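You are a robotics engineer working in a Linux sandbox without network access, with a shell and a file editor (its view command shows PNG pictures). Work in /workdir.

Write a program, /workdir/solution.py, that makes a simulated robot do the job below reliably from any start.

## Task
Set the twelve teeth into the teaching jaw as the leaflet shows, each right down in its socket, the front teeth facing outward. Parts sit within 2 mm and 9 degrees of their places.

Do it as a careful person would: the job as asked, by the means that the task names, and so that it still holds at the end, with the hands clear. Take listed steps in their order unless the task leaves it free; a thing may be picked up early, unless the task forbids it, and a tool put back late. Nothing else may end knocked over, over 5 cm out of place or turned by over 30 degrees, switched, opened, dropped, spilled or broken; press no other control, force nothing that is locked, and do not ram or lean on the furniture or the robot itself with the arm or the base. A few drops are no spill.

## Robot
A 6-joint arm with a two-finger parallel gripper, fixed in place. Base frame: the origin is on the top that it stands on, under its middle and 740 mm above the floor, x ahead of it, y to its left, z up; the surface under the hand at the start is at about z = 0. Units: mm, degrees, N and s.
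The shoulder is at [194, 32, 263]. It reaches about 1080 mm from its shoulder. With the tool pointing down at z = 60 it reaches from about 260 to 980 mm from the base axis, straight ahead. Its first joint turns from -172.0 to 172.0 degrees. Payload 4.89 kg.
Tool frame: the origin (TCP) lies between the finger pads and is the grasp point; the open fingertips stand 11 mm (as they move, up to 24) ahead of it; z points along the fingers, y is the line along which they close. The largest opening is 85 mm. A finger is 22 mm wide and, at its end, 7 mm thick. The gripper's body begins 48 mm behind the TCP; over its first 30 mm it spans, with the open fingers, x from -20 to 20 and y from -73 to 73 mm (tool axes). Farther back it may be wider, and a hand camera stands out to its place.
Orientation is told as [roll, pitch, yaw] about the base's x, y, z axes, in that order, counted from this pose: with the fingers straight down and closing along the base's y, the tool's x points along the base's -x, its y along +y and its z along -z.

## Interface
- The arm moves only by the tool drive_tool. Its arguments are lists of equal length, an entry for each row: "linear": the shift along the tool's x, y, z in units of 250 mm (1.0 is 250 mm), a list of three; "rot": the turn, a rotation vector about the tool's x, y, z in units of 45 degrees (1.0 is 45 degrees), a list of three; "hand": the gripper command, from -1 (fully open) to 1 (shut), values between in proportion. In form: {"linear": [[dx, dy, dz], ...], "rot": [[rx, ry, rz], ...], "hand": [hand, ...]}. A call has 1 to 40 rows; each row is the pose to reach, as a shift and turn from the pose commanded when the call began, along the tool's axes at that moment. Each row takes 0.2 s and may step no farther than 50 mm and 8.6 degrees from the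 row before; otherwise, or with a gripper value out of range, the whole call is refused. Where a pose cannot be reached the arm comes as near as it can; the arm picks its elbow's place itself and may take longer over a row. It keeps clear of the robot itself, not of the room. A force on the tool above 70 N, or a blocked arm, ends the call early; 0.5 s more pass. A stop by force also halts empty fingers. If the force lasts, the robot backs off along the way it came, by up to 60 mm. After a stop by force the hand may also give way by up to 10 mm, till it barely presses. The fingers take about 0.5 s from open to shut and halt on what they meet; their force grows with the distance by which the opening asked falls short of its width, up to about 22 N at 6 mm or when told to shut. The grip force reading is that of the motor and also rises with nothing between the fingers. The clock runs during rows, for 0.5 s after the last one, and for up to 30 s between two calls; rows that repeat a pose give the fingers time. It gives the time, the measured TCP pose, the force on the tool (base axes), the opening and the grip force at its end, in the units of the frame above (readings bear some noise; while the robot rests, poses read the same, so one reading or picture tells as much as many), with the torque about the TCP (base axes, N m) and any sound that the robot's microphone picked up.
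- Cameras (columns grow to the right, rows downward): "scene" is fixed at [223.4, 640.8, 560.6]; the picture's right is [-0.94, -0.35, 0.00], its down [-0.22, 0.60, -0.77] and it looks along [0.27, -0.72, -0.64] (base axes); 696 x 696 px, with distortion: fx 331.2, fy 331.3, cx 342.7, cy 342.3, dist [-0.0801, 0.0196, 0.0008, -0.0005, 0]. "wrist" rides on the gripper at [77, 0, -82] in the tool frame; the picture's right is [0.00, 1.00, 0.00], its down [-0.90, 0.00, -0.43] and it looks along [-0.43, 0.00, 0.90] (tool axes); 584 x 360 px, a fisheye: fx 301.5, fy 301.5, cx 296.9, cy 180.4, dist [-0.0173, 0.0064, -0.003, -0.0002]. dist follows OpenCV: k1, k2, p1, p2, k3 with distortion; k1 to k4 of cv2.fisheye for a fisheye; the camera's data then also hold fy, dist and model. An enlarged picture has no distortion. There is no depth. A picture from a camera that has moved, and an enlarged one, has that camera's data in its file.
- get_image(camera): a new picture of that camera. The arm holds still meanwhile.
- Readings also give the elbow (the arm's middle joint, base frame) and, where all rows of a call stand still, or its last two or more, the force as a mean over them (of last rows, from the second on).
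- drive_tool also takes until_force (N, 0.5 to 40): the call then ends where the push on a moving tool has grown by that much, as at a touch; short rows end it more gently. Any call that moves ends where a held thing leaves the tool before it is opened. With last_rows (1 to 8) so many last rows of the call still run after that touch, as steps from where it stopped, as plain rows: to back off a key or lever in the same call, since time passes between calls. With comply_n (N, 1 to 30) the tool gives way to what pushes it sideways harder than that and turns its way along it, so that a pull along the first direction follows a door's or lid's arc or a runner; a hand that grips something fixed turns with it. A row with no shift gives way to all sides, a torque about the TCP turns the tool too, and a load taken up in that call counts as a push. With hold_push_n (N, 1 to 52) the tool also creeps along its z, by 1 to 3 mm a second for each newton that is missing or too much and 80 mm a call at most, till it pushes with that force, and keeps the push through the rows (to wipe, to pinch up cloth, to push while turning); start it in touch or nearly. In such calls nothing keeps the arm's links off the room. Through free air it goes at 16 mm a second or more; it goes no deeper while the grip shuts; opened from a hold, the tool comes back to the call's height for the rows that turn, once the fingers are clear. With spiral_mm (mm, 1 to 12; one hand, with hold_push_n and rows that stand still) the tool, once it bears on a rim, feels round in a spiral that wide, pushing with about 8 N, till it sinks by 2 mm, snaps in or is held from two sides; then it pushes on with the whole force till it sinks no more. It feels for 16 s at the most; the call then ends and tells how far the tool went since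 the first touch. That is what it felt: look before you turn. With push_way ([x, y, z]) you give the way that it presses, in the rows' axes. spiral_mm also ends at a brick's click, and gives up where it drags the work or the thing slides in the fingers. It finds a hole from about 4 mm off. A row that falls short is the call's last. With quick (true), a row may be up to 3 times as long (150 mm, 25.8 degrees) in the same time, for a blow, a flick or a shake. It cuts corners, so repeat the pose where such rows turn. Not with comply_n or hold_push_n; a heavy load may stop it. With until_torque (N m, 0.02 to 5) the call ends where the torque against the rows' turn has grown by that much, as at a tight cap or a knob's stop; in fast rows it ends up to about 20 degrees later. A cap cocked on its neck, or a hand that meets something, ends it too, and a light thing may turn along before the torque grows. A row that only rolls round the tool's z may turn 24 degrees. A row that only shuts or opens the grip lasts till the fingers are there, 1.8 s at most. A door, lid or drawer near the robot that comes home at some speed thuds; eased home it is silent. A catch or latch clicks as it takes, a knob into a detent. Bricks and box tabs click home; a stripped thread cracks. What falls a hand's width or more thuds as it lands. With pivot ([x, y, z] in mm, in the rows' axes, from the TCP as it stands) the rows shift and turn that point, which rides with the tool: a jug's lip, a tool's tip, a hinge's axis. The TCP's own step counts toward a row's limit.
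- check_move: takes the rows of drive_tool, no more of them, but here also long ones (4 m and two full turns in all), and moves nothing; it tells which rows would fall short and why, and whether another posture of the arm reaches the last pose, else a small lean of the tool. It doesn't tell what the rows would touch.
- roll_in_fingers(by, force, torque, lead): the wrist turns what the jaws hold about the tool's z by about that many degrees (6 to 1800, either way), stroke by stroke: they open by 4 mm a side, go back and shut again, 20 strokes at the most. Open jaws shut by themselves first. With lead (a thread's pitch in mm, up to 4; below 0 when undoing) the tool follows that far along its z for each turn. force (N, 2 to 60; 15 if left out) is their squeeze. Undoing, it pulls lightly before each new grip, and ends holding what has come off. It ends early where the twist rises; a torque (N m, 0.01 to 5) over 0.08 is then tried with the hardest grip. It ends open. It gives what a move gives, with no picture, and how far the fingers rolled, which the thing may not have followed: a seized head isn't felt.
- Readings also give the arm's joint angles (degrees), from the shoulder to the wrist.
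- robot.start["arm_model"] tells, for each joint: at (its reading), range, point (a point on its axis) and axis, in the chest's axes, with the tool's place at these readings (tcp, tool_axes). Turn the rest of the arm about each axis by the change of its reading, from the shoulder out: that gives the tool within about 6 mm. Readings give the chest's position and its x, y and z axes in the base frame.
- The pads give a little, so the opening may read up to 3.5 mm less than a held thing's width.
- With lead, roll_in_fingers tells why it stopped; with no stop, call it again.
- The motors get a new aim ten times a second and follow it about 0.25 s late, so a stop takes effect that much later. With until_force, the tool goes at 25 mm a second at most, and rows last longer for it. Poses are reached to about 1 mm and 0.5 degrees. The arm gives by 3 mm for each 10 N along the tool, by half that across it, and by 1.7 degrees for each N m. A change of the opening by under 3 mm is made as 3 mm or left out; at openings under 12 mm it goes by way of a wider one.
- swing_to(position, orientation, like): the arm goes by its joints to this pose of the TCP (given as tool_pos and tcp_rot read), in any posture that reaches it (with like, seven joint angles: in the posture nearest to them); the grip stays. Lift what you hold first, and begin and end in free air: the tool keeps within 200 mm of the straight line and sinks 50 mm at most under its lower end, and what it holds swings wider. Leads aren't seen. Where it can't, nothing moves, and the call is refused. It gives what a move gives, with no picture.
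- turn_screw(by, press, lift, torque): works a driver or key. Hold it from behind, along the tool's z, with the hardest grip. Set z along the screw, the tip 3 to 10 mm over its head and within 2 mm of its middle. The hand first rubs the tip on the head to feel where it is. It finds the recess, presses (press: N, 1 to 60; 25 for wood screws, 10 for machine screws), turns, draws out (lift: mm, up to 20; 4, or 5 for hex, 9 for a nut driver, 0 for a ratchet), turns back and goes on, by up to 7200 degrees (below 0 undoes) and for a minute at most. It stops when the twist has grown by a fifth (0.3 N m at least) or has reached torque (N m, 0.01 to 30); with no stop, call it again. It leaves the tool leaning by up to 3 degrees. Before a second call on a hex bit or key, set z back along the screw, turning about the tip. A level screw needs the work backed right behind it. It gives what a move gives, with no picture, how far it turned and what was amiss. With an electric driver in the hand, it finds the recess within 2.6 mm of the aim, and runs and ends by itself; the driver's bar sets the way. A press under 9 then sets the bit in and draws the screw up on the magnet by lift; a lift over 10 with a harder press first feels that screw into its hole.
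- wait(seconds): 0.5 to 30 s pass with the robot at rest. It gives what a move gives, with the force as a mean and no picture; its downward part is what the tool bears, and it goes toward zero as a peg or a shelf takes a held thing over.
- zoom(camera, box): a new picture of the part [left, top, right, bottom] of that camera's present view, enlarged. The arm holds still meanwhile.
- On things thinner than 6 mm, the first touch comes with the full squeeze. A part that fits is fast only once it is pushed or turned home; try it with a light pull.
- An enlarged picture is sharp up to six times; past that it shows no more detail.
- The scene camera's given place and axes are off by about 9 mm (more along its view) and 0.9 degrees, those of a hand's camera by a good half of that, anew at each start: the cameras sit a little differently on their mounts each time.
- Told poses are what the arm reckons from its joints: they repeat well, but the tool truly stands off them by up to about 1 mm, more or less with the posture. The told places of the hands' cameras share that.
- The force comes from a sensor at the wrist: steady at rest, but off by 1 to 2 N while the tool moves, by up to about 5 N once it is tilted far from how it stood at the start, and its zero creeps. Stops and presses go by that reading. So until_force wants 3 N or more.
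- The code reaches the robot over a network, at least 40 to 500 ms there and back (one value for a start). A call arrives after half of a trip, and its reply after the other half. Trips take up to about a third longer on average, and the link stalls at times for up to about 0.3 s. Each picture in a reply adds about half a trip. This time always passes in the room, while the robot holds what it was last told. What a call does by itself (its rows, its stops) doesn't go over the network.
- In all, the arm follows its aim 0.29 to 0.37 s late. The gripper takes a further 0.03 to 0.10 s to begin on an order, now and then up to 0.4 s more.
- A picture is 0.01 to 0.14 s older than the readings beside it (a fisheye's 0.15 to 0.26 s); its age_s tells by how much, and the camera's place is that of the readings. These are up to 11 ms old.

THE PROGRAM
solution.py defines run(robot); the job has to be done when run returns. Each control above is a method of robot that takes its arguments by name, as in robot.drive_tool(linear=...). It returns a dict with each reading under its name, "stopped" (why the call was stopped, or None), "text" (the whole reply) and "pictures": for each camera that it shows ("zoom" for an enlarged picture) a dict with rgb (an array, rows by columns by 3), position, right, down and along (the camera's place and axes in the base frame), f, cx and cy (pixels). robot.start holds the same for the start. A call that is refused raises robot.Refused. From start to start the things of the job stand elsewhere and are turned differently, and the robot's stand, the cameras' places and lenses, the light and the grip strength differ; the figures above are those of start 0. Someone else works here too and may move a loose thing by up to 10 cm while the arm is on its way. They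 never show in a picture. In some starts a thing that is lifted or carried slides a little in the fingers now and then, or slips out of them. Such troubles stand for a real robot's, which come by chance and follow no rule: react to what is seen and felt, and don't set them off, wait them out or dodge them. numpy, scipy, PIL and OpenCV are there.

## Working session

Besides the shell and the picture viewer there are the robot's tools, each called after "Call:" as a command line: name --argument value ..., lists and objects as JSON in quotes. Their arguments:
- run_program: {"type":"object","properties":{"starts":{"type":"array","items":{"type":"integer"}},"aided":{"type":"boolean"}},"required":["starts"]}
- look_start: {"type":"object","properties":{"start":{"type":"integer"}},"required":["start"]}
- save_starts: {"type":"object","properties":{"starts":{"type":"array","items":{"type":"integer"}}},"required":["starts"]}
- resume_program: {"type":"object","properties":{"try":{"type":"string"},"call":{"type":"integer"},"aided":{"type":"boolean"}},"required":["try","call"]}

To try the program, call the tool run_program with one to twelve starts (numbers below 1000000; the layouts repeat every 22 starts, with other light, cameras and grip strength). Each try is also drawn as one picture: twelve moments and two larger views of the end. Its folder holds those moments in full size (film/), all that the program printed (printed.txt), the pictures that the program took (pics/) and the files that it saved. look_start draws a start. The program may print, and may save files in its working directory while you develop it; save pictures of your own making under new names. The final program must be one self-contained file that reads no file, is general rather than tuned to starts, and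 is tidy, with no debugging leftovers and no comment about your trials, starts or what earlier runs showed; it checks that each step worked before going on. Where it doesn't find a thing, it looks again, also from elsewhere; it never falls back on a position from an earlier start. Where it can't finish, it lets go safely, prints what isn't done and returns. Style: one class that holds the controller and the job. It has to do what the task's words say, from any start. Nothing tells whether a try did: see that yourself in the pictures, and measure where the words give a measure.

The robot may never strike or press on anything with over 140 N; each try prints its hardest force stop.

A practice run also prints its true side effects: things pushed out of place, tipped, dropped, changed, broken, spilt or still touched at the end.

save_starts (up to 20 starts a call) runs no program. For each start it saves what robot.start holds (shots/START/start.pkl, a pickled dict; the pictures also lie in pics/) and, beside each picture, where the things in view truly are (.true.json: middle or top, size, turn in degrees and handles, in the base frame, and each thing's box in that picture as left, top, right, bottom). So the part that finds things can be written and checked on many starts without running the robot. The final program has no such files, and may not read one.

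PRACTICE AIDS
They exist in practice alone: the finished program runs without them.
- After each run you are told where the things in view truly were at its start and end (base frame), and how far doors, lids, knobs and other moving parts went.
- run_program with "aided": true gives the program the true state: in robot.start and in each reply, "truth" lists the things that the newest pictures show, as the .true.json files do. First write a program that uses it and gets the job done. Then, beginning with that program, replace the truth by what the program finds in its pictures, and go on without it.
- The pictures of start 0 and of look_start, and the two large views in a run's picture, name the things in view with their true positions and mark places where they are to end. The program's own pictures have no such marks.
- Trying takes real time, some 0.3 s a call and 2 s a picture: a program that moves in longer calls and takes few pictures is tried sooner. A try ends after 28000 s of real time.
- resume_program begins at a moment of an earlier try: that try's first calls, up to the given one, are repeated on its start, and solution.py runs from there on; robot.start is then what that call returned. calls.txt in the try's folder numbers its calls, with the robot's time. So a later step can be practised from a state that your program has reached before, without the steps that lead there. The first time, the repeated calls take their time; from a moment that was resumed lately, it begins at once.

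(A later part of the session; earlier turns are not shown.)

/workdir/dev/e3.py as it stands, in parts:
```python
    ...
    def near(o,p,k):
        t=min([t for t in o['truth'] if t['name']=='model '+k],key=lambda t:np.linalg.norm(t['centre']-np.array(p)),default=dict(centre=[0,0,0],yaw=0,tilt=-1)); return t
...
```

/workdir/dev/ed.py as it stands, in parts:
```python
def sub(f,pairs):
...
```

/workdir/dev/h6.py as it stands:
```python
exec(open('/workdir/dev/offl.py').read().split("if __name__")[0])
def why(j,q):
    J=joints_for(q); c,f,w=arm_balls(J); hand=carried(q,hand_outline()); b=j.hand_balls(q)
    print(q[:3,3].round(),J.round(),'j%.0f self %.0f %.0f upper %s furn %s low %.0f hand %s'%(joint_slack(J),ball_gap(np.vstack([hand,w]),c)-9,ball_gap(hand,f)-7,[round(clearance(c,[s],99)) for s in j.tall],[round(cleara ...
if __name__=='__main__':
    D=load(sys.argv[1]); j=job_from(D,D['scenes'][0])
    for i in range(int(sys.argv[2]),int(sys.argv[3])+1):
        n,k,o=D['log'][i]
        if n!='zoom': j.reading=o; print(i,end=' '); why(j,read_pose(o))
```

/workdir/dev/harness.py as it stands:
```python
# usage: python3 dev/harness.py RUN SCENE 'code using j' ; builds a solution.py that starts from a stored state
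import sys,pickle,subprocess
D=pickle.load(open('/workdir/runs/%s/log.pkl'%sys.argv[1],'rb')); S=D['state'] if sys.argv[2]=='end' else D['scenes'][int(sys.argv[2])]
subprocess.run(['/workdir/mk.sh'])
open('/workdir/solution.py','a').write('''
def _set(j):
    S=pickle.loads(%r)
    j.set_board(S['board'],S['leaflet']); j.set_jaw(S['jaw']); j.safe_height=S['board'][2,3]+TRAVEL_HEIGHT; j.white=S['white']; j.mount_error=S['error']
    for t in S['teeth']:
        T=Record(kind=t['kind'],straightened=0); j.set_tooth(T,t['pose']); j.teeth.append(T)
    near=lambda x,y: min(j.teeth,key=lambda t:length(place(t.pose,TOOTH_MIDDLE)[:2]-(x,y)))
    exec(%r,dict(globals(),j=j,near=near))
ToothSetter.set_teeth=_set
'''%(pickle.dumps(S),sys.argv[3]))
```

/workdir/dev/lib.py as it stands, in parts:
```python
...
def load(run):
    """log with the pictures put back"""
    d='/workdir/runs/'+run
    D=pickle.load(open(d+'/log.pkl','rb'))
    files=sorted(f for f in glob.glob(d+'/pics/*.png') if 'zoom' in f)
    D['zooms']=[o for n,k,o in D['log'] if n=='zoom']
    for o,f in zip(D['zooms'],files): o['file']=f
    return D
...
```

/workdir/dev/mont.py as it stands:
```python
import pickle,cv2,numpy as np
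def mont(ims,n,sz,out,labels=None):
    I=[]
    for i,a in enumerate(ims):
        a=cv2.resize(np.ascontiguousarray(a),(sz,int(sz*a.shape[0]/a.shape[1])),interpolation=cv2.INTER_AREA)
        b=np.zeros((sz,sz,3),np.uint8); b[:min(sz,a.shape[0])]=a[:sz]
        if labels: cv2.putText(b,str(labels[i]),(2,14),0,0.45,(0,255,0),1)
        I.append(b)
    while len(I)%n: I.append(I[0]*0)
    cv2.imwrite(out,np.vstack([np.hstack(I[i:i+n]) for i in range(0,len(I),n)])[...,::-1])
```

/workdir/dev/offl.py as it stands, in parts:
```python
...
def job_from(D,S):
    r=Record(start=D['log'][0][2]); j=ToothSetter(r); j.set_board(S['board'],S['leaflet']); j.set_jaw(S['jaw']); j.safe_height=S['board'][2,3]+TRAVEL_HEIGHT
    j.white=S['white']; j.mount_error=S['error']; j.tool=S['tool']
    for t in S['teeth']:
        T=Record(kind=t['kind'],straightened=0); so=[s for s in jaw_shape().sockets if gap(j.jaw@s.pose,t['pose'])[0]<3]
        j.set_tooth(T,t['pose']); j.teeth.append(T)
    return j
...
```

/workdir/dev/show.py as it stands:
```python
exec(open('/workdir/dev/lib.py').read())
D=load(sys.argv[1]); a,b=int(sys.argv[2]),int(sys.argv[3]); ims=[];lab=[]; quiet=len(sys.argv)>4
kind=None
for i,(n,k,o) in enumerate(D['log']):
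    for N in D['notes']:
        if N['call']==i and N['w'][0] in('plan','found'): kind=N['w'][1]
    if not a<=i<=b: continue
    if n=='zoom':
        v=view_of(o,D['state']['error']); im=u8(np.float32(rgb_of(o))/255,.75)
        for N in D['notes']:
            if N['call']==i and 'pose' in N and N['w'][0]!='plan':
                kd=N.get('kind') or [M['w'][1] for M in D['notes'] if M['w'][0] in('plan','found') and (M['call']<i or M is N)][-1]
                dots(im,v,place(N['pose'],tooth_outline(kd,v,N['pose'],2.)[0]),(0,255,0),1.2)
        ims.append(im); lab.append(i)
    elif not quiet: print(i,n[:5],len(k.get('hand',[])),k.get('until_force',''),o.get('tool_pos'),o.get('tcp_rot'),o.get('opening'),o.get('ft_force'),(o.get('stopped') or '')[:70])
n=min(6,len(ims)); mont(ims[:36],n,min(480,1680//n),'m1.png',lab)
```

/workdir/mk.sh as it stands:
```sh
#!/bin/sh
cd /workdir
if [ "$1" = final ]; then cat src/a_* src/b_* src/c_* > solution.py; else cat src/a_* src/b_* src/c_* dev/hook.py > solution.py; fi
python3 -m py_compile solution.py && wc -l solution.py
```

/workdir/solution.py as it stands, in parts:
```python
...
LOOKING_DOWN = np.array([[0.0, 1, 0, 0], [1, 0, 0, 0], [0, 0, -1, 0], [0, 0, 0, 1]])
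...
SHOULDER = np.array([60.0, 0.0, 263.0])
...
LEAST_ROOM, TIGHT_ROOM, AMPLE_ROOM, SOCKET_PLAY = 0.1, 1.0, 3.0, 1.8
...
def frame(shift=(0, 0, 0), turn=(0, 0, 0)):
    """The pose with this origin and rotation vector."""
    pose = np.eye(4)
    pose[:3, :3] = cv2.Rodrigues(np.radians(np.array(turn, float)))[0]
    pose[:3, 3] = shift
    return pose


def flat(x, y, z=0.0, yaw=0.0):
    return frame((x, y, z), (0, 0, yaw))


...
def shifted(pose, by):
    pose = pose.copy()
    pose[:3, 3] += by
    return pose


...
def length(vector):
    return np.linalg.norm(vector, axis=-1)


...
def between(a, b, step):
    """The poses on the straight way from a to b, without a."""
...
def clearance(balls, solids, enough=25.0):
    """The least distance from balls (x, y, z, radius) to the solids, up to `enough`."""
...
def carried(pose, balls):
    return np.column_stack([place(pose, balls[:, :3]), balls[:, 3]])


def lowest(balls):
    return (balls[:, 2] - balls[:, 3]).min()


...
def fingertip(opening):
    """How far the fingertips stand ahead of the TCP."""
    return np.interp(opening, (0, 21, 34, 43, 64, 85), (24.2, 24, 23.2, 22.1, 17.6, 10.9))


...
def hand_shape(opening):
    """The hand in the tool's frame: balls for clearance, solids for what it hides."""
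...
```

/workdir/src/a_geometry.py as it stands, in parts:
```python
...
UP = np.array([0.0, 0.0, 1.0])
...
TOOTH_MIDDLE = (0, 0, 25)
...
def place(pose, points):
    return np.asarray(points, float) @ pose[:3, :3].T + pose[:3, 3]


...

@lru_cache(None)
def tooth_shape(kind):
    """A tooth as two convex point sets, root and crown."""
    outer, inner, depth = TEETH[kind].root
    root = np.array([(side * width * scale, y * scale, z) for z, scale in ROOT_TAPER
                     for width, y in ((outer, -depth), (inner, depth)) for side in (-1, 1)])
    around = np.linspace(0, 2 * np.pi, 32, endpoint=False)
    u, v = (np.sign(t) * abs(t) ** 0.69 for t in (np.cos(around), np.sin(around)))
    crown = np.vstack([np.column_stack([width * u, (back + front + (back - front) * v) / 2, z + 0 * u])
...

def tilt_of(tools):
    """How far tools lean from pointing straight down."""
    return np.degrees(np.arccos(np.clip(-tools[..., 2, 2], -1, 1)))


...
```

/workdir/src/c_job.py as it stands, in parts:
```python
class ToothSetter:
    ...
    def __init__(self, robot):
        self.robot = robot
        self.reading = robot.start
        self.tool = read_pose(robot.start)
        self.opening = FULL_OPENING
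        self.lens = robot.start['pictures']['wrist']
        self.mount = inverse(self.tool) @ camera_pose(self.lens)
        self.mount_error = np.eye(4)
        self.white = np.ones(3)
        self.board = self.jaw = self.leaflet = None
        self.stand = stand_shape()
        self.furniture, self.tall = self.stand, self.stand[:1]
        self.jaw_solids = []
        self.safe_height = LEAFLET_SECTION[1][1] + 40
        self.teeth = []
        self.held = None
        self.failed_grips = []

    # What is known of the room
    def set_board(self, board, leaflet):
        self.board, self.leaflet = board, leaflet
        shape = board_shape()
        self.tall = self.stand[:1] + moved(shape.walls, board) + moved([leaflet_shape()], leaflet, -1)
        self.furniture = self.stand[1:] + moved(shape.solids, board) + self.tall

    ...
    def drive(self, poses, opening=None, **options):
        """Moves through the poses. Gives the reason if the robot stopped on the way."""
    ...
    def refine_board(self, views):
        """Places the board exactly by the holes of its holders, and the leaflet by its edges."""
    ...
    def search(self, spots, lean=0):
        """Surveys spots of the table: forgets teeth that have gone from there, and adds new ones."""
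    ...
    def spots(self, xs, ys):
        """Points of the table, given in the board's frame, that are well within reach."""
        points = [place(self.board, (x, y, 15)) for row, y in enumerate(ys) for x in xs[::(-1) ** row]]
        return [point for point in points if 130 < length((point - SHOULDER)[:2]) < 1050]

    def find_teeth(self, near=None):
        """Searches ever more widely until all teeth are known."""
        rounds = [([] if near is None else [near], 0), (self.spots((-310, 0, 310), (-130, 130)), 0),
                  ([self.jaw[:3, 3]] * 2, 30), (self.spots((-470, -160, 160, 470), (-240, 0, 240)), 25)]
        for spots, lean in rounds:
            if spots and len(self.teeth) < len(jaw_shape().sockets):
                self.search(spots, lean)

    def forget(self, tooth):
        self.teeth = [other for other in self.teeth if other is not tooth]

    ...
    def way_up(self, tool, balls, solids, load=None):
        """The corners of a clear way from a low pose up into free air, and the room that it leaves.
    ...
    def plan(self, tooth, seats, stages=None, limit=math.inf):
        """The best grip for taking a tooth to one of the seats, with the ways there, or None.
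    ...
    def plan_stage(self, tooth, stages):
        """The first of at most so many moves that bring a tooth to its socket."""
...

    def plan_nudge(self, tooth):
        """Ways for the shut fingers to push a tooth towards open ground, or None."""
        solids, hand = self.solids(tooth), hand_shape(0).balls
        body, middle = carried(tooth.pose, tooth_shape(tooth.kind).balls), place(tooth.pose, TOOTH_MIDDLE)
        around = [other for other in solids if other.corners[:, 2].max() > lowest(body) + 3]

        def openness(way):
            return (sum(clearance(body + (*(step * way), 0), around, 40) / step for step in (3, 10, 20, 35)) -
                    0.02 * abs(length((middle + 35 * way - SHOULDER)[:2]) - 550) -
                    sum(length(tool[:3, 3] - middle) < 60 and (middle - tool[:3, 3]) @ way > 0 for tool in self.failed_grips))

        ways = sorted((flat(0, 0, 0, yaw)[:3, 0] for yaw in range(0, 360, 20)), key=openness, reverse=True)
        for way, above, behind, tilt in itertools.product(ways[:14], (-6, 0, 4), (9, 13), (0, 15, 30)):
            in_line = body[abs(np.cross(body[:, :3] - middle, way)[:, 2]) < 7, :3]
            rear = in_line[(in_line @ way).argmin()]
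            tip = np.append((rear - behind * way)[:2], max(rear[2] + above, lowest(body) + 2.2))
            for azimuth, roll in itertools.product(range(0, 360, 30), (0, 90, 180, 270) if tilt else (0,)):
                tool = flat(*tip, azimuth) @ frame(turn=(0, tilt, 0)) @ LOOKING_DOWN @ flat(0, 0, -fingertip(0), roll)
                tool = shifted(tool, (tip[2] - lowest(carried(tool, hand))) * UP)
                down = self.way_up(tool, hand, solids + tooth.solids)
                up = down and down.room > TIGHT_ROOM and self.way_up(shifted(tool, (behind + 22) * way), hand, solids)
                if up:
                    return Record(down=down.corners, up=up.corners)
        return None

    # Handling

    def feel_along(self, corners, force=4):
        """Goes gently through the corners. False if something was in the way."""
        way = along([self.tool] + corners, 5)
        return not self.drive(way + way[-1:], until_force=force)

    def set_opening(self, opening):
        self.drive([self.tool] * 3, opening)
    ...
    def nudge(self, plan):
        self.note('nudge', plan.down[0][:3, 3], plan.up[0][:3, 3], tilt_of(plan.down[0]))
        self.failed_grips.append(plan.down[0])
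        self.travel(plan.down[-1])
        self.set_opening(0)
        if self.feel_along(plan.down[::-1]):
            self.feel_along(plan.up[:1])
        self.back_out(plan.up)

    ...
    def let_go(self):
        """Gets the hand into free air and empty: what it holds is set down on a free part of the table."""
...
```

```bash
cd /workdir && cat dev/lib.py dev/nop.py && python3 dev/show.py 021_start6 53 66 q && python3 - <<'E'
exec(open('/workdir/dev/lib.py').read())
D=load('021_start6')
for n in D['notes']:
    if n['w'][0]=='found' and n['w'][1]=='incisor':
        P=n['pose']; print(P, place(P,[(0,0,0),(0,0,20),(0,0,46)]))
        pts=place(P,tooth_shape('incisor').points); print(pts[:,2].min(), pts[:16])
print(D['state']['board'],D['state']['leaflet'])
E
```

```text
import sys,pickle,json,glob,time
sys.path.insert(0,'/workdir/dev')
from mont import mont
for _f in sorted(glob.glob('/workdir/src/[a-c]_*.py')): exec(compile(open(_f).read(),_f,'exec'))
np.set_printoptions(precision=2,suppress=True,linewidth=160)
def things(s):
    th={}
    for c in ('scene','wrist'):
        for t in json.load(open(f'/workdir/shots/{s}/pics/000_{c}.true.json'))['things']: th[(t['name'],tuple(t['centre']))]=t
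    return list(th.values())
import os
def load(run):
    """log with the pictures put back"""
    d='/workdir/runs/'+run
    D=pickle.load(open(d+'/log.pkl','rb'))
    files=sorted(f for f in glob.glob(d+'/pics/*.png') if 'zoom' in f)
    D['zooms']=[o for n,k,o in D['log'] if n=='zoom']
    for o,f in zip(D['zooms'],files): o['file']=f
    return D
def rgb_of(o): return cv2.imread(o['file'])[...,::-1].copy()
def view_of(o,error=np.eye(4),white=None):
    p=o['pictures']['zoom']; told=camera_pose(p)
    v=Record(told=told,camera=told@error,f=p['f'],centre=np.array([p['cx'],p['cy']]),colour=cv2.GaussianBlur(np.float32(rgb_of(o))/255,(0,0),.8),hand=[])
    if white is not None: add_layers(v,white)
    return v
def u8(a,g=1):
    a=np.uint8(255*np.clip(a,0,1)**g); return np.ascontiguousarray(np.dstack([a]*3) if a.ndim==2 else a)
def dots(im,view,pts,col=(0,255,0),r=1):
    for p in project(view,pts)[0]:
        if abs(p).max()<1e4: cv2.circle(im,(int(round(p[0]*16)),int(round(p[1]*16))),int(r*16),col,-1,cv2.LINE_AA,4)
exec(open('/workdir/dev/h6.py').read().split("\nif __name__")[0])
D=load(sys.argv[1]); j=job_from(D,D['state'] if len(sys.argv)<3 or sys.argv[2]=='end' else D['scenes'][int(sys.argv[2])]); ims=[]
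print('leaflet in board',(inverse(j.board)@j.leaflet)[:3,3],yaw_of(inverse(j.board)@j.leaflet))
for t in [t for t in j.teeth if not t.socket and (len(sys.argv)<4 or length(place(t.pose,TOOTH_MIDDLE)[:2]-eval(sys.argv[3]))<20)]:
    print(t.kind,place(inverse(j.board),place(t.pose,TOOTH_MIDDLE)),(inverse(j.board)@t.pose)[:3,2],t.pose[2,:3])
    o=grips(t.kind); T=t.pose@o.poses; sol=j.solids(t)
    u=np.flatnonzero((tilt_of(T)<STEEPEST)&(place(t.pose,o.tips)[...,2].min(1)-j.board[2,3]>LEAST_ROOM))
    r=[(clearance(carried(T[a],hand_shape(round(o.widths[a]+5)).balls),sol),j.arm_slack(T[a]),a) for a in u]
    for key in (lambda x:min(x[:2]),lambda x:x[0]-.02*tilt_of(T[x[2]])):
      for v,w,a in sorted(r,key=key)[-2:]:
        j.reading=dict(opening=o.widths[a]+5); print('%.1f %.1f'%(v,w),o.widths[a].round(),tilt_of(T[a]).round(),j.passage(t.kind,t.pose,o.poses[a],o.widths[a],sol,(13,8,5)) is not None,end=' ')
        if joints_for(T[a]) is not None: why(j,T[a])
    n=[n for n in D['notes'] if n['w'][0] in('found','check') and gap(n['pose'],t.pose)[0]<3][-1]
    for o in [o for a,k,o in D['log'][:n['call']+1] if a=='zoom'][-3:]:
        v=view_of(o,D['state']['error']); im=u8(np.float32(rgb_of(o))/255,.75); dots(im,v,place(t.pose,tooth_outline(t.kind,v,t.pose,2.)[0]),(0,255,0),1.2)
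        dots(im,v,place(j.leaflet,np.linspace((-210,0,0),(210,0,0),140)),(255,0,0),1.2); dots(im,v,place(j.board,rim(rectangle(*BOARD[:2]),12,3)[:,:3]),(255,255,0),1.2); ims.append(im)
mont(ims,min(6,len(ims)),280,'m1.png',range(len(ims)))
[[  -0.08   -0.98    0.19  408.23]
 [   0.07   -0.2    -0.98 -234.29]
 [   0.99   -0.06    0.08    4.21]
 [   0.      0.      0.      1.  ]] [[ 408.23 -234.29    4.21]
 [ 412.08 -253.84    5.88]
 [ 417.09 -279.26    8.05]]
-0.8717423920582581 [[ 411.68 -233.8     1.96]
 [ 411.29 -233.45    6.88]
 [ 405.08 -235.04    2.61]
 [ 404.86 -234.85    5.39]
 [ 414.9  -238.37    0.91]
 [ 414.26 -237.8     9.04]
 [ 403.99 -240.43    1.98]
 [ 403.62 -240.11    6.57]
 [ 417.24 -243.26    0.47]
 [ 416.45 -242.56   10.51]
 [ 403.77 -245.8     1.8 ]
 [ 403.32 -245.41    7.47]
 [ 419.15 -252.94    1.29]
 [ 418.36 -252.24   11.34]
 [ 405.67 -255.48    2.62]
 [ 405.23 -255.09    8.29]]
[[  -0.08   -0.98    0.19  408.18]
 [   0.07   -0.2    -0.98 -234.21]
 [   0.99   -0.06    0.08    4.32]
 [   0.      0.      0.      1.  ]] [[ 408.18 -234.21    4.32]
 [ 412.04 -253.77    5.98]
 [ 417.05 -279.19    8.13]]
-0.781225184603537 [[ 411.64 -233.72    2.07]
 [ 411.25 -233.38    6.99]
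 [ 405.03 -234.97    2.72]
 [ 404.81 -234.78    5.5 ]
 [ 414.85 -238.29    1.02]
 [ 414.21 -237.73    9.15]
 [ 403.94 -240.35    2.09]
 [ 403.58 -240.04    6.68]
 [ 417.2  -243.19    0.57]
 [ 416.4  -242.49   10.62]
 [ 403.72 -245.73    1.9 ]
 [ 403.27 -245.34    7.57]
 [ 419.1  -252.87    1.39]
 [ 418.31 -252.17   11.44]
 [ 405.63 -255.41    2.72]
 [ 405.18 -255.02    8.39]]
[[  -0.07   -0.98    0.19  408.23]
 [   0.07   -0.2    -0.98 -234.14]
 [   0.99   -0.06    0.09    4.39]
 [   0.      0.      0.      1.  ]] [[ 408.23 -234.14    4.39]
 [ 412.06 -253.69    6.09]
 [ 417.04 -279.12    8.3 ]]
-0.6279181770566789 [[ 411.68 -233.66    2.12]
 [ 411.31 -233.3     7.04]
 [ 405.07 -234.9     2.8 ]
 [ 404.87 -234.69    5.58]
 [ 414.88 -238.24    1.06]
 [ 414.28 -237.65    9.2 ]
 [ 403.97 -240.28    2.19]
 [ 403.63 -239.94    6.79]
 [ 417.21 -243.14    0.63]
 [ 416.47 -242.41   10.67]
 [ 403.74 -245.66    2.02]
 [ 403.32 -245.24    7.69]
 [ 419.11 -252.82    1.47]
 [ 418.36 -252.09   11.52]
 [ 405.64 -255.34    2.86]
 [ 405.22 -254.92    8.53]]
[[   0.09    1.     -0.    247.4 ]
 [  -1.      0.09    0.   -567.93]
 [   0.      0.      1.     -0.24]
 [   0.      0.      0.      1.  ]] [[   0.11    0.99   -0.    441.34]
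 [  -0.99    0.11    0.   -423.6 ]
 [   0.      0.      1.     -0.24]
 [   0.      0.      0.      1.  ]]
```

View /workdir/m1.png

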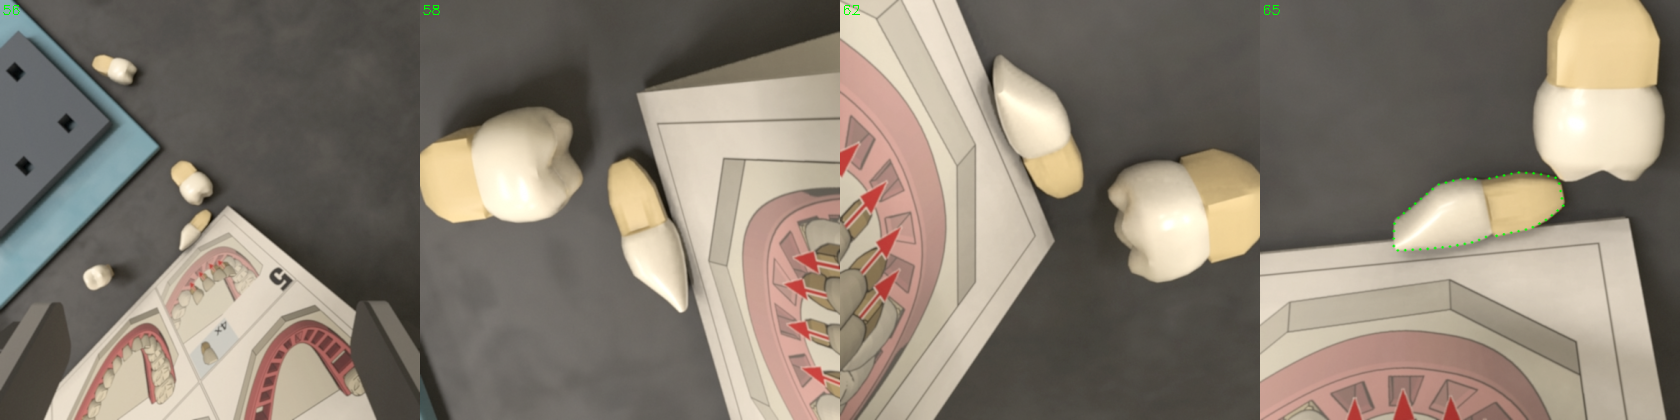

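```bash
cd /workdir && cat runs/019_start6/notes.txt | cut -c1-150; echo; cat runs/020_start6/notes.txt | cut -c1-150; cat dev/offl.py; cat dev/h6.py; ls dev
```

```text
4 board 0.81 0.04 (-0.00 4.84 0.00)
4 nudge True (247.70 -226.09 47.64) (254.64 -186.70 47.64) 15.00
26 found premolar 0.68 0.25 3
26 nudge False (414.75 -230.51 35.00) (407.80 -269.90 35.00) 15.00
43 found incisor 0.79 0.31 3
43 PRINT Not done: a molar is not in its socket.
43 PRINT Not done: a molar is not in its socket.
43 PRINT Not done: a premolar is not in its socket.
43 PRINT Not done: a premolar is not in its socket.
43 PRINT Not done: a premolar is not in its socket.
43 PRINT Not done: a premolar is not in its socket.
43 PRINT Not done: a canine is not in its socket.
43 PRINT Not done: a canine is not in its socket.
43 PRINT Not done: a incisor is not in its socket.
43 PRINT Not done: a incisor is not in its socket.
43 PRINT Not done: a incisor is not in its socket.
43 PRINT Not done: a incisor is not in its socket.

4 board 0.80 0.88 (10.24 -4.00 0.00)
4 nudge (254.14 -237.41 41.77) (259.18 -208.85 41.77) 15.00
22 PRINT Trouble: row 1 steps farther than a row can; nothing moved.
56 found premolar 0.43 0.09 5
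56 PRINT 51.19429320749913
56 nudge (406.19 -236.77 38.24) (401.15 -265.33 38.24) 30.00
77 found incisor 0.82 0.37 3
77 PRINT None
78 PRINT Not done, not right in their sockets: molar, molar, premolar, premolar, premolar, premolar, canine, canine, incisor, incisor, incisor, inciso
exec(open('/workdir/dev/lib.py').read())
def job_from(D,S):
    r=Record(start=D['log'][0][2]); j=ToothSetter(r); j.set_board(S['board'],S['leaflet']); j.set_jaw(S['jaw']); j.safe_height=S['board'][2,3]+TRAVEL_HEIGHT
    j.white=S['white']; j.mount_error=S['error']; j.tool=S['tool']
    for t in S['teeth']:
        T=Record(kind=t['kind'],straightened=0); so=[s for s in jaw_shape().sockets if gap(j.jaw@s.pose,t['pose'])[0]<3]
        j.set_tooth(T,t['pose']); j.teeth.append(T)
    return j
def simulate(j,verbose=True):
    ok=True
    for kind in TEETH:
        for _ in range(14):
            if not j.socket_seats(kind): break
            t=time.time(); p=j.next_move(kind)
            if p is None: print(kind,'NO PLAN %.1fs'%(time.time()-t),[(place(inverse(j.board),place(x.pose,TOOTH_MIDDLE)).round(),x.pose[2,:3]) for x in j.teeth if x.kind==kind and not x.socket]); ok=False; break
            g=inverse(p.tooth.pose)@p.take.empty[0]
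            if verbose or p.cost>45 or time.time()-t>3: print(p.tooth.kind,'socket' if p.seat.socket else p.seat.depth,'cost %.0f w %.1f open %.1f tilts %.0f %.0f'%(p.cost,p.width,p.take.opening,tilt_of(p.take.empty[0]),tilt_of(p.seat.pose@g)),'y',g[:3,1],'tip',place(g,(0,0,fingertip(p.width))),'%.1fs'%(time.time()-t))
            j.set_tooth(p.tooth,p.seat.pose)
    return ok
if __name__=='__main__':
    for run in sys.argv[1:]:
        D=load(run); print('==',run); simulate(job_from(D,D['scenes'][0] if D.get('scenes') else D['state']),len(sys.argv)==2)
exec(open('/workdir/dev/offl.py').read().split("if __name__")[0])
def why(j,q):
    J=joints_for(q); c,f,w=arm_balls(J); hand=carried(q,hand_outline()); b=j.hand_balls(q)
    print(q[:3,3].round(),J.round(),'j%.0f self %.0f %.0f upper %s furn %s low %.0f hand %s'%(joint_slack(J),ball_gap(np.vstack([hand,w]),c)-9,ball_gap(hand,f)-7,[round(clearance(c,[s],99)) for s in j.tall],[round(clearance(np.vstack([f,w]),[s],99)) for s in j.furniture],lowest(b)-j.safe_height,[round(clearance(b,[s],99)) for s in j.furniture]))
if __name__=='__main__':
    D=load(sys.argv[1]); j=job_from(D,D['scenes'][0])
    for i in range(int(sys.argv[2]),int(sys.argv[3])+1):
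        n,k,o=D['log'][i]
        if n!='zoom': j.reading=o; print(i,end=' '); why(j,read_pose(o))
c_stage1.py
cmp.py
col.pkl
col.py
e1.py
e2.py
e3.py
e4.py
ed.py
g1.py
g2.py
g3.py
g4.py
h1.py
h2.py
h3.py
h4.py
h5.py
h6.py
h7.py
harness.py
hook.py
j1.py
j2.py
j3.py
jawfit.pkl
jawfit2.pkl
lay.py
lib.py
mont.py
nop.py
offl.py
show.py
sum.py
t1.py
toothfit.pkl
xlib.py
```

```bash
cd /workdir && cp src/c_job.py dev/c_before_drag.py && cat dev/ed.py && python3 - <<'E'
exec(open('dev/ed.py').read())
sub('c', [(('    def plan_nudge(self, tooth):','    # Handling'),'''    def plan_nudge(self, tooth):
        """Ways for the shut fingers to rest on a tooth and draw it towards open ground, or None."""
        solids, hand = self.solids(tooth), hand_shape(0).balls
        body = carried(tooth.pose, tooth_shape(tooth.kind).balls)
        top = np.average(body[:, :3], 0, np.exp(2 * (body[:, 2] - body[:, 2].max())))
        around = [other for other in solids if other.corners[:, 2].max() > lowest(body) + 3]

        def openness(way):
            return (sum(clearance(body + (*(step * way), 0), around, 40) / step for step in (3, 10, 20, 35)) -
                    0.02 * abs(length((top + 35 * way - SHOULDER)[:2]) - 550) -
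                    sum(max(0, way @ old) ** 2 for start, old in self.nudges if length(start - top) < 10))

        ways = sorted((flat(0, 0, 0, yaw)[:3, 0] for yaw in range(0, 360, 20)), key=openness, reverse=True)
        for way, tilt in itertools.product(ways[:14], (0, 15, 30, 45)):
            heading = math.degrees(math.atan2(way[1], way[0]))
            for roll, azimuth in itertools.product((0, 180, 90, 270), range(0, 360, 30)):
                tool = (flat(*(top - 3 * way), heading + azimuth) @ frame(turn=(0, tilt, 0)) @ LOOKING_DOWN @
                        flat(0, 0, -fingertip(0) - 2 - tilt / 15, roll))
                down = self.way_up(tool, hand, solids)
                up = down and down.room > TIGHT_ROOM and self.way_up(shifted(tool, 30 * way), hand, solids)
                if up:
                    return Record(down=down.corners, up=up.corners, start=top, way=way)
        return None

'''),
('''        self.failed_grips.append(plan.down[0])
        self.travel''','''        self.nudges.append((plan.start, plan.way))
        self.travel'''),
('''            self.feel_along(plan.up[:1])
''','''            self.drive([self.tool] * 5 + between(self.tool, plan.up[0], 2.5), hold_push_n=4)
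'''),
('''        self.failed_grips = []
''','''        self.failed_grips, self.nudges = [], []
''')])
E
grep -n "# Handling" src/c_job.py; tail -12 solution.py | cut -c1-200 | tail -3; python3 - <<'E'
s=open('/workdir/solution.py').read(); i=s.rfind('exec('); print(s[i:i+900])
E
```

```text
def sub(f,pairs):
    f={'a':'/workdir/src/a_geometry.py','b':'/workdir/src/b_vision.py','c':'/workdir/src/c_job.py'}.get(f,f)
    s=open(f).read()
    for a,b in pairs:
        if isinstance(a,tuple):
            i=s.index(a[0]); j=s.index(a[1],i); s=s[:i]+b+s[j:]
        else:
            assert a in s,a
            s=s.replace(a,b)
    open(f,'w').write(s)
540:    # Handling
    near=lambda x,y: min(j.teeth,key=lambda t:length(place(t.pose,TOOTH_MIDDLE)[:2]-(x,y)))
    exec('\nj.refine_board(j.search(j.spots((-310, 0), (130,))))\nfor xy in ((244,-222),(412,-255)):\n    t=near(*xy)\n    for _ in range(3):\n        p=j.plan_nudge(t)\n        if not p: print("no nu
ToothSetter.set_teeth=_set
exec('\nj.refine_board(j.search(j.spots((-310, 0), (130,))))\nfor xy in ((244,-222),(412,-255)):\n    t=near(*xy)\n    for _ in range(3):\n        p=j.plan_nudge(t)\n        if not p: print("no nudge"); break\n        j.nudge(p); j.forget(t); j.let_go(); j.find_teeth(t.pose[:3,3]); t=j.teeth[-1]; p=j.plan_stage(t,3); print(p and p.cost)\n        if p: break\n',dict(globals(),j=j,near=near))
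ToothSetter.set_teeth=_set
```

```bash
cd /workdir && cat > dev/nudge_test.txt <<'E'

j.refine_board(j.search(j.spots((-310, 0), (130,))))
for xy in ((244,-222),(412,-255)):
    t=near(*xy)
    for _ in range(3):
        p=j.plan_nudge(t)
        if not p: print("no nudge"); break
        j.nudge(p); j.forget(t); j.let_go(); j.find_teeth(t.pose[:3,3]); t=j.teeth[-1]; p=j.plan_stage(t,3); print((place(t.pose,TOOTH_MIDDLE), p and p.cost))
        if p: break
E
python3 dev/harness.py 018_start6 0 "$(cat dev/nudge_test.txt)"
```

```text
1762 solution.py
```

Call:
run_program --starts '[6]' --aided true

```text
start 6: the program ran to its end; ended at 348 s after 99 calls; force stops 0; side effects: none; picture: runs/022_start6/film.png
truly, at the start (base frame, mm): teaching jaw middle [146.0, -569.0, 43.0], turned 2.0 degrees; model incisor middle [140.0, -361.0, 36.0], turned -156.0 degrees; model incisor middle [365.0, -543.0, 24.0], turned 7.0 degrees; model incisor middle [412.0, -255.0, 6.0], turned 121.0 degrees; model incisor middle [120.0, -323.0, 36.0], turned 162.0 degrees; model canine middle [378.0, -833.0, 39.0], turned -41.0 degrees; model canine middle [358.0, -495.0, 18.0], turned -178.0 degrees; model premolar middle [388.0, -354.0, 22.0], turned -13.0 degrees; model premolar middle [244.0, -222.0, 8.0], turned 28.0 degrees; model premolar middle [159.0, -712.0, 34.0], turned 71.0 degrees; model premolar middle [347.0, -745.0, 34.0], turned 70.0 degrees; model molar middle [374.0, -228.0, 14.0], turned -178.0 degrees; model molar middle [461.0, -653.0, 14.0], turned 66.0 degrees; tooth board middle [247.0, -568.0, 14.0], turned -85.0 degrees; leaflet middle [536.0, -412.0, 133.0], turned -83.0 degrees
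truly, at the end (base frame, mm): teaching jaw middle [146.0, -569.0, 43.0], turned 2.0 degrees; model incisor middle [140.0, -361.0, 36.0], turned -156.0 degrees; model incisor middle [365.0, -543.0, 24.0], turned 7.0 degrees; model incisor middle [403.0, -229.0, 8.0], turned -178.0 degrees; model incisor middle [120.0, -323.0, 36.0], turned 162.0 degrees; model canine middle [378.0, -833.0, 39.0], turned -41.0 degrees; model canine middle [358.0, -495.0, 18.0], turned -178.0 degrees; model premolar middle [388.0, -354.0, 22.0], turned -13.0 degrees; model premolar middle [235.0, -227.0, 8.0], turned 8.0 degrees; model premolar middle [159.0, -712.0, 34.0], turned 71.0 degrees; model premolar middle [347.0, -745.0, 34.0], turned 70.0 degrees; model molar middle [373.0, -228.0, 14.0], turned 179.0 degrees; model molar middle [461.0, -653.0, 14.0], turned 66.0 degrees; leaflet middle [536.0, -412.0, 133.0], turned -83.0 degrees; tooth board middle [247.0, -568.0, 14.0], turned -85.0 degrees
(array([ 237.8, -226.2,    8.9]), np.float64(120.92653681277103))
(array([ 377.7, -228. ,   14.6]), None)
(array([ 410.3, -250.1,    6.8]), None)
(array([ 403.1, -230.4,    8.7]), np.float64(146.3811548865442))
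Not done, not right in their sockets: molar, molar, premolar, premolar, premolar, premolar, canine, canine, in
cpu 81 seated 0
```

```bash
cd /workdir && cut -c1-150 runs/022_start6/notes.txt; python3 - <<'E'
exec(open('/workdir/dev/lib.py').read())
D=load('022_start6')
for i,(n,k,o) in enumerate(D['log']):
    if 'hold_push_n' in k:
        for a in (i-1,i,i+1):
            n,k,o=D['log'][a]; print(a,len(k['hand']),o['tool_pos'],o['tcp_rot'],o['ft_force'],o['stopped'])
        print(D['log'][i][2]['text'][:400])
E
python3 dev/show.py 022_start6 5 99 q
```

```text
4 board 0.80 0.88 (10.28 -3.66 0.00)
4 nudge (251.12 -224.18 46.37) (256.33 -194.64 46.37) 15.00
31 found premolar 0.81 0.37 4
31 PRINT (array([ 237.8, -226.2,    8.9]), np.float64(120.92653681277103))
31 nudge (418.74 -272.14 42.53) (403.74 -298.12 42.53) 0.00
57 found molar 0.68 0.02 5
57 PRINT (array([ 377.7, -228. ,   14.6]), None)
57 nudge (375.12 -227.50 56.95) (405.12 -227.50 56.95) 15.00
78 found incisor 0.88 0.34 3
78 PRINT (array([ 410.3, -250.1,    6.8]), None)
78 nudge (416.17 -265.17 42.80) (410.96 -294.71 42.80) 0.00
98 found incisor 0.88 0.32 4
98 PRINT (array([ 403.1, -230.4,    8.7]), np.float64(146.3811548865442))
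99 PRINT Not done, not right in their sockets: molar, molar, premolar, premolar, premolar, premolar, canine, canine, incisor, incisor, incisor, inciso
9 19 [250.5, -224.3, 47.0] [-15.1, 0.1, 140.3] [0.3, 0.2, -0.3] None
10 18 [256.5, -194.7, 45.6] [-15.1, 0.3, 139.8] [1.1, -0.2, 0.1] None
11 10 [248.8, -202.5, 117.4] [-15.1, 0.2, 139.8] [0.7, 0.8, -1.2] None
time_s: 29.6
tool_pos: [256.5, -194.7, 45.6]
tcp_rot: [-15.1, 0.3, 139.8]
ft_force: [1.1, -0.2, 0.1]
ft_torque: [0.03, 0.14, 0.05]
opening: 0.0
grasp_force: 21.4
joint angles: [-85.1, 10.2, 0.0, 157.9, 157.5, 79.2, 134.0]
elbow: [73.1, -74.1, 681.1]
joints allow a turn about the tool's z of: [40.0, -310.0]
chest position: [0.2, 0.0, 262.9]
chest axes: [[1.0, 0.0, 0.0], [0.0, 1.0, 0.0], [0.0, 0.0, 
34 19 [418.8, -271.7, 42.6] [-0.2, -0.1, 0.0] [-0.2, 0.5, 1.0] None
35 18 [403.9, -298.3, 33.3] [0.2, 0.2, 0.0] [1.0, 0.6, 0.4] None
36 11 [403.9, -297.9, 107.4] [0.2, 0.2, 0.0] [0.4, 0.4, -0.2] None
time_s: 112.7
tool_pos: [403.9, -298.3, 33.3]
tcp_rot: [0.2, 0.2, 0.0]
ft_force: [1.0, 0.6, 0.4]
ft_torque: [-0.09, 0.16, 0.01]
opening: 0.0
grasp_force: 19.5
joint angles: [-58.0, 27.2, 0.0, 131.5, 158.4, 90.0, -58.1]
elbow: [168.8, -161.0, 641.2]
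joints allow a turn about the tool's z of: [230.0, -110.0]
chest position: [0.2, 0.0, 262.9]
chest axes: [[1.0, 0.0, 0.0], [0.0, 1.0, 0.0], [0.0, 0.0, 
63 17 [375.1, -227.1, 56.5] [-15.1, 0.2, 90.0] [-0.1, 0.4, 0.0] None
64 18 [407.2, -227.9, 50.7] [-14.8, -0.1, 90.1] [-0.5, 0.6, 0.3] None
65 10 [406.6, -227.5, 112.4] [-14.8, -0.1, 90.1] [0.4, 0.1, -0.6] None
time_s: 227.4
tool_pos: [407.2, -227.9, 50.7]
tcp_rot: [-14.8, -0.1, 90.1]
ft_force: [-0.5, 0.6, 0.3]
ft_torque: [-0.09, -0.03, -0.03]
opening: 0.0
grasp_force: 18.1
joint angles: [-60.2, 22.3, 0.0, 146.0, 175.7, 77.1, -149.4]
elbow: [145.9, -137.0, 655.9]
joints allow a turn about the tool's z of: [320.0, -20.0]
chest position: [0.2, 0.0, 262.9]
chest axes: [[1.0, 0.0, 0.0], [0.0, 1.0, 0.0], [0.0
81 19 [415.7, -265.0, 42.9] [0.1, 0.1, -9.9] [-0.1, 0.4, -0.1] None
82 18 [411.0, -294.6, 32.1] [0.1, 0.1, -9.9] [0.6, 1.0, 0.4] None
83 11 [411.1, -294.3, 106.4] [0.1, 0.1, -9.9] [-0.1, 0.1, -0.7] None
time_s: 278.2
tool_pos: [411.0, -294.6, 32.1]
tcp_rot: [0.1, 0.1, -9.9]
ft_force: [0.6, 1.0, 0.4]
ft_torque: [-0.14, 0.1, 0.0]
opening: 0.0
grasp_force: 21.9
joint angles: [-57.0, 27.6, 0.0, 131.2, 158.6, 89.9, -47.2]
elbow: [172.9, -160.9, 640.1]
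joints allow a turn about the tool's z of: [220.0, -120.0]
chest position: [0.2, 0.0, 262.9]
chest axes: [[1.0, 0.0, 0.0], [0.0, 1.0, 0.0], [0.0, 0.0, 1
```

View /workdir/m1.png

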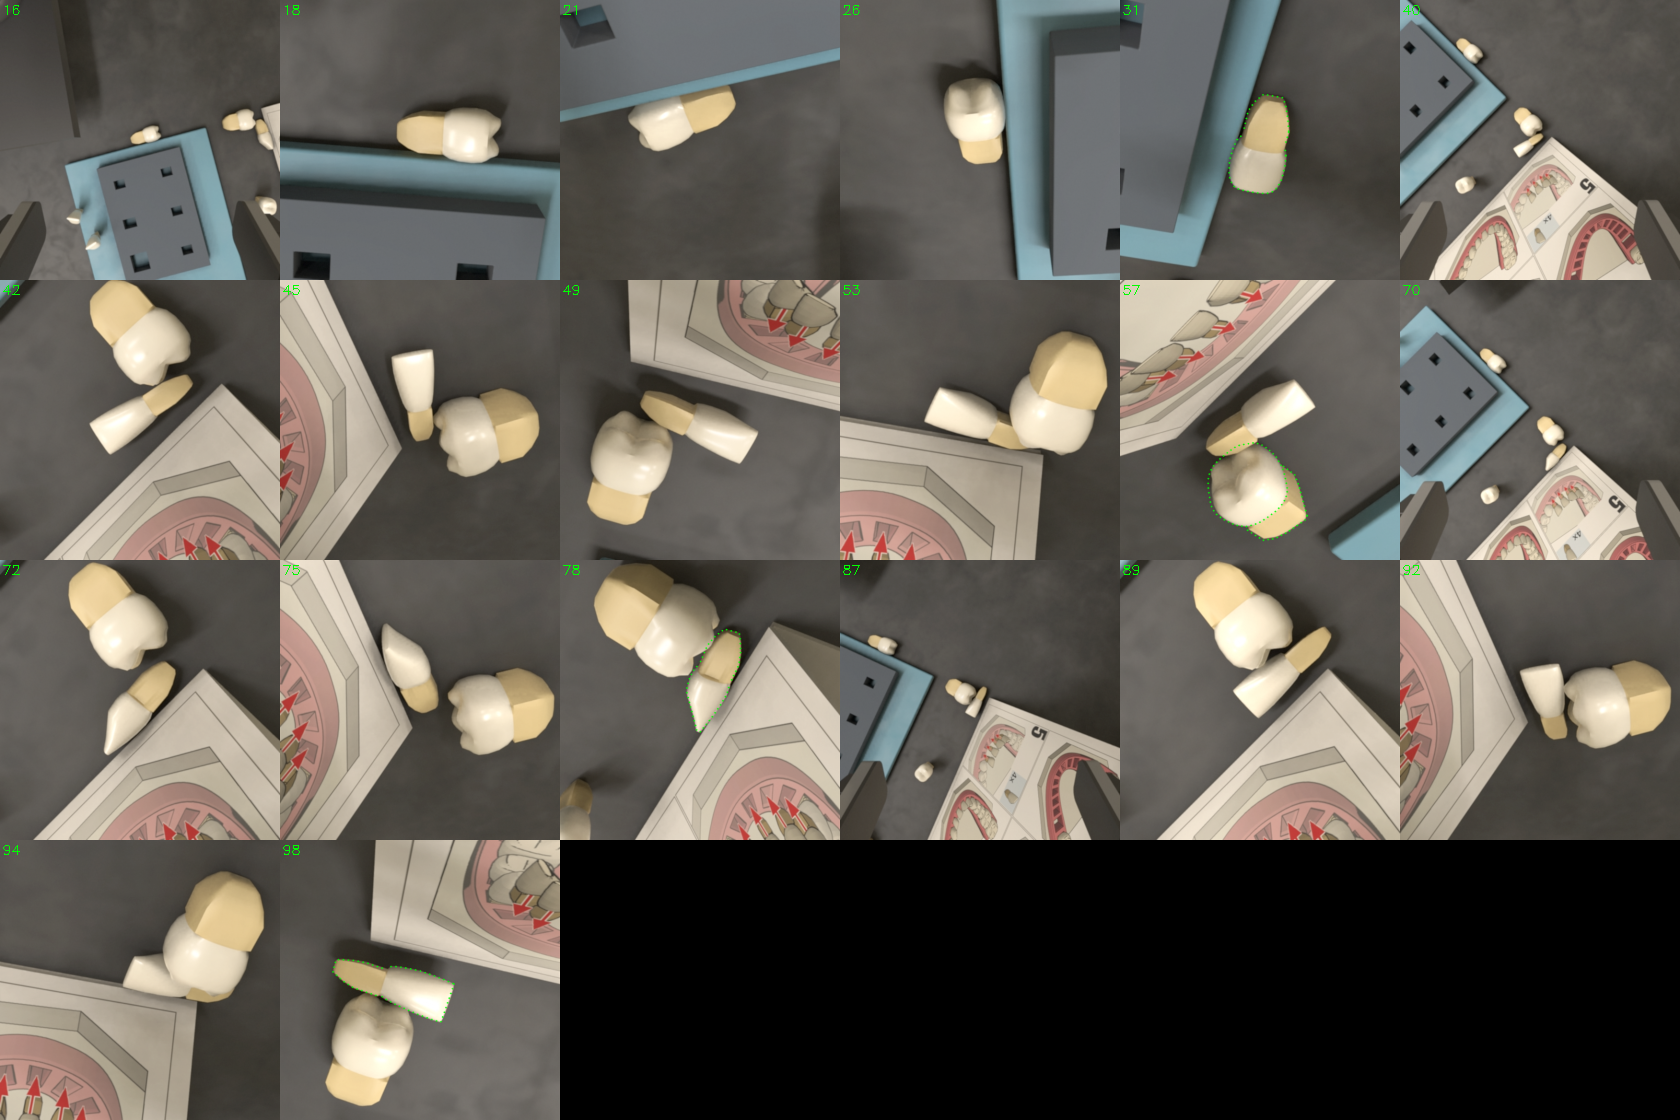

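```bash
cd /workdir && cp dev/c_before_drag.py src/c_job.py && python3 - <<'E'
exec(open('dev/ed.py').read())
sub('c', [(('        def openness(way):','    # Handling'),'''        def openness(way):
            return (sum(clearance(body + (*(step * way), 0), around, 40) / step for step in (3, 10, 20, 35)) -
                    0.02 * abs(length((middle + 35 * way - SHOULDER)[:2]) - 550) -
                    3 * sum(way @ old > 0.8 for start, old in self.nudges if length(start - middle) < 8))

        ways = sorted((flat(0, 0, 0, yaw)[:3, 0] for yaw in range(0, 360, 20)), key=openness, reverse=True)
        aims = place(tooth.pose, [TOOTH_MIDDLE, (0, 0, 8), (0, 0, 42)])
        for way, aim, height in itertools.product(ways[:14], aims, lowest(body) + np.array([2.5, 7, 14])):
            met = body[(abs(np.cross(body[:, :3] - aim, way)[:, 2]) < 7) & (body[:, 2] > height + 2.5), :3]
            if not len(met):
                continue
            rear = aim + way * ((met - aim) @ way).min()
            for behind, lean in itertools.product((9, 13, 18), LEANS):
                tool = flat(*(rear - behind * way)) @ lean @ flat(0, 0, -fingertip(0))
                tool = shifted(tool, (height - lowest(carried(tool, hand))) * UP)
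                down = self.way_up(tool, hand, solids + tooth.solids)
                up = down and down.room > TIGHT_ROOM and self.way_up(shifted(tool, (behind + 22) * way), hand, solids)
                if up:
                    return Record(down=down.corners, up=up.corners, start=middle, way=way)
        return None

'''),
('''        self.failed_grips.append(plan.down[0])
        self.travel''','''        self.nudges.append((plan.start, plan.way))
        self.travel'''),
('''        self.failed_grips = []
''','''        self.failed_grips, self.nudges = [], []
'''),
('itertools.product((9, 13, 18), LEANS)','itertools.product((9, 13, 18), leans())')])
sub('a',[('def tilt_of(tools):','''@lru_cache(None)
def leans():
    """Orientations of the tool, from straight down to leaning well over."""
    return [flat(0, 0, 0, azimuth) @ frame(turn=(0, tilt, 0)) @ LOOKING_DOWN @ flat(0, 0, 0, roll)
            for tilt in (0, 15, 30) for azimuth in range(0, 360, 30) for roll in range(0, 360 if tilt else 1, 90)]


def tilt_of(tools):''')])
E
python3 - <<'E'
exec(open('/workdir/dev/offl.py').read().split("if __name__")[0])
D=load('018_start6'); D2=load('022_start6')
for S in (D['scenes'][0],D['state']):
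    j=job_from(D,S); j.set_board(D2['state']['board'],D2['state']['leaflet'])
    near=lambda x,y: min(j.teeth,key=lambda t:length(place(t.pose,TOOTH_MIDDLE)[:2]-(x,y)))
    for xy in ((244,-222),(412,-255)):
        t=time.time(); p=j.plan_nudge(near(*xy)); print(p and (place(p.down[0],(0,0,24)),p.way,tilt_of(p.down[0])),time.time()-t)
E
python3 dev/harness.py 018_start6 0 "$(cat dev/nudge_test.txt | sed 's/t=j.teeth\[-1\]/t=[u for u in j.teeth if u.kind==t.kind][-1]/')"
```

```text
(array([ 244.54, -233.82,   15.8 ]), array([0.17, 0.98, 0.  ]), np.float64(14.999999999999996)) 0.7215235233306885
(array([ 411.37, -263.3 ,   19.19]), array([-0.17, -0.98,  0.  ]), np.float64(29.999999999999993)) 2.7714426517486572
(array([ 244.68, -233.92,   15.72]), array([0.17, 0.98, 0.  ]), np.float64(14.999999999999996)) 0.6808464527130127
(array([ 411.16, -263.57,   19.02]), array([-0.17, -0.98,  0.  ]), np.float64(29.999999999999993)) 12.131656408309937
1772 solution.py
```

Call:
run_program --starts '[6]' --aided true

```text
start 6: the program ran to its end; ended at 250 s after 83 calls; force stops 0; side effects: none; picture: runs/023_start6/film.png
truly, at the start (base frame, mm): teaching jaw middle [146.0, -569.0, 43.0], turned 2.0 degrees; model incisor middle [140.0, -361.0, 36.0], turned -156.0 degrees; model incisor middle [365.0, -543.0, 24.0], turned 7.0 degrees; model incisor middle [412.0, -255.0, 6.0], turned 121.0 degrees; model incisor middle [120.0, -323.0, 36.0], turned 162.0 degrees; model canine middle [378.0, -833.0, 39.0], turned -41.0 degrees; model canine middle [358.0, -495.0, 18.0], turned -178.0 degrees; model premolar middle [388.0, -354.0, 22.0], turned -13.0 degrees; model premolar middle [244.0, -222.0, 8.0], turned 28.0 degrees; model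 premolar middle [159.0, -712.0, 34.0], turned 71.0 degrees; model premolar middle [347.0, -745.0, 34.0], turned 70.0 degrees; model molar middle [374.0, -228.0, 14.0], turned -178.0 degrees; model molar middle [461.0, -653.0, 14.0], turned 66.0 degrees; tooth board middle [247.0, -568.0, 14.0], turned -85.0 degrees; leaflet middle [536.0, -412.0, 133.0], turned -83.0 degrees
truly, at the end (base frame, mm): teaching jaw middle [146.0, -569.0, 43.0], turned 2.0 degrees; model incisor middle [140.0, -361.0, 36.0], turned -156.0 degrees; model incisor middle [365.0, -543.0, 24.0], turned 7.0 degrees; model incisor middle [400.0, -199.0, 6.0], turned 148.0 degrees; model incisor middle [120.0, -323.0, 36.0], turned 162.0 degrees; model canine middle [378.0, -833.0, 39.0], turned -41.0 degrees; model canine middle [358.0, -495.0, 18.0], turned -178.0 degrees; model premolar middle [388.0, -354.0, 22.0], turned -13.0 degrees; model premolar middle [246.0, -214.0, 8.0], turned 27.0 degrees; model premolar middle [159.0, -712.0, 34.0], turned 71.0 degrees; model premolar middle [347.0, -745.0, 34.0], turned 70.0 degrees; model molar middle [373.0, -226.0, 14.0], turned -174.0 degrees; model molar middle [461.0, -653.0, 14.0], turned 66.0 degrees; leaflet middle [536.0, -412.0, 133.0], turned -83.0 degrees; tooth board middle [247.0, -568.0, 14.0], turned -85.0 degrees
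(array([ 249. , -212.5,    8.8]), np.float64(80.55763656941718))
(array([ 412.6, -256.6,    6.5]), None)
(array([ 406.5, -229.4,    6.3]), None)
(array([ 400.8, -200.3,    6.6]), None)
Not done, not right in their sockets: molar, molar, premolar, premolar, premolar, premolar, canine, canine, in
cpu 42 seated 0
```

```bash
cd /workdir && sed -i 's/(body\[:, 2\] > height + 2.5)/(body[:, 2] > height + 4)/' src/c_job.py && python3 dev/nop.py 023_start6 end 400,-200
```

```text
leaflet in board [-126.48  206.03    0.  ] 1.4780229516345524
incisor [-352.48  185.52    6.87] [0.86 0.5  0.08] [ 1.   -0.04  0.08]
-3.0 8.4 47.0 5.0 False [ 399. -198.   25.] [-52.  26. 145. 176.  88. -77.] j16 self 97 94 upper [99, 99, 13, 99] furn [99, 99, 99, 99, 99, 99, 99, 99, 99, 51] low -88 hand [99, 99, 76, 99, 71, 2, 99, 99, 99, -3]
1.1 8.4 14.0 5.0 True [ 389. -186.   26.] [-52.  25. 147. 177.  88.   3.] j14 self 82 98 upper [99, 99, 13, 99] furn [99, 99, 99, 99, 99, 99, 99, 99, 99, 64] low -89 hand [99, 99, 78, 99, 48, 1, 99, 99, 99, 26]
1.1 -4.8 14.0 5.0 False [ 389. -186.   26.] [ -52.   25.  147.  177.   88. -177.] j-5 self 82 98 upper [99, 99, 13, 99] furn [99, 99, 99, 99, 99, 99, 99, 99, 99, 64] low -89 hand [99, 99, 78, 99, 48, 1, 99, 99, 99, 22]
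1.1 8.4 14.0 5.0 True [ 389. -186.   26.] [-52.  25. 147. 177.  88.   3.] j14 self 82 98 upper [99, 99, 13, 99] furn [99, 99, 99, 99, 99, 99, 99, 99, 99, 64] low -89 hand [99, 99, 78, 99, 48, 1, 99, 99, 99, 26]
```

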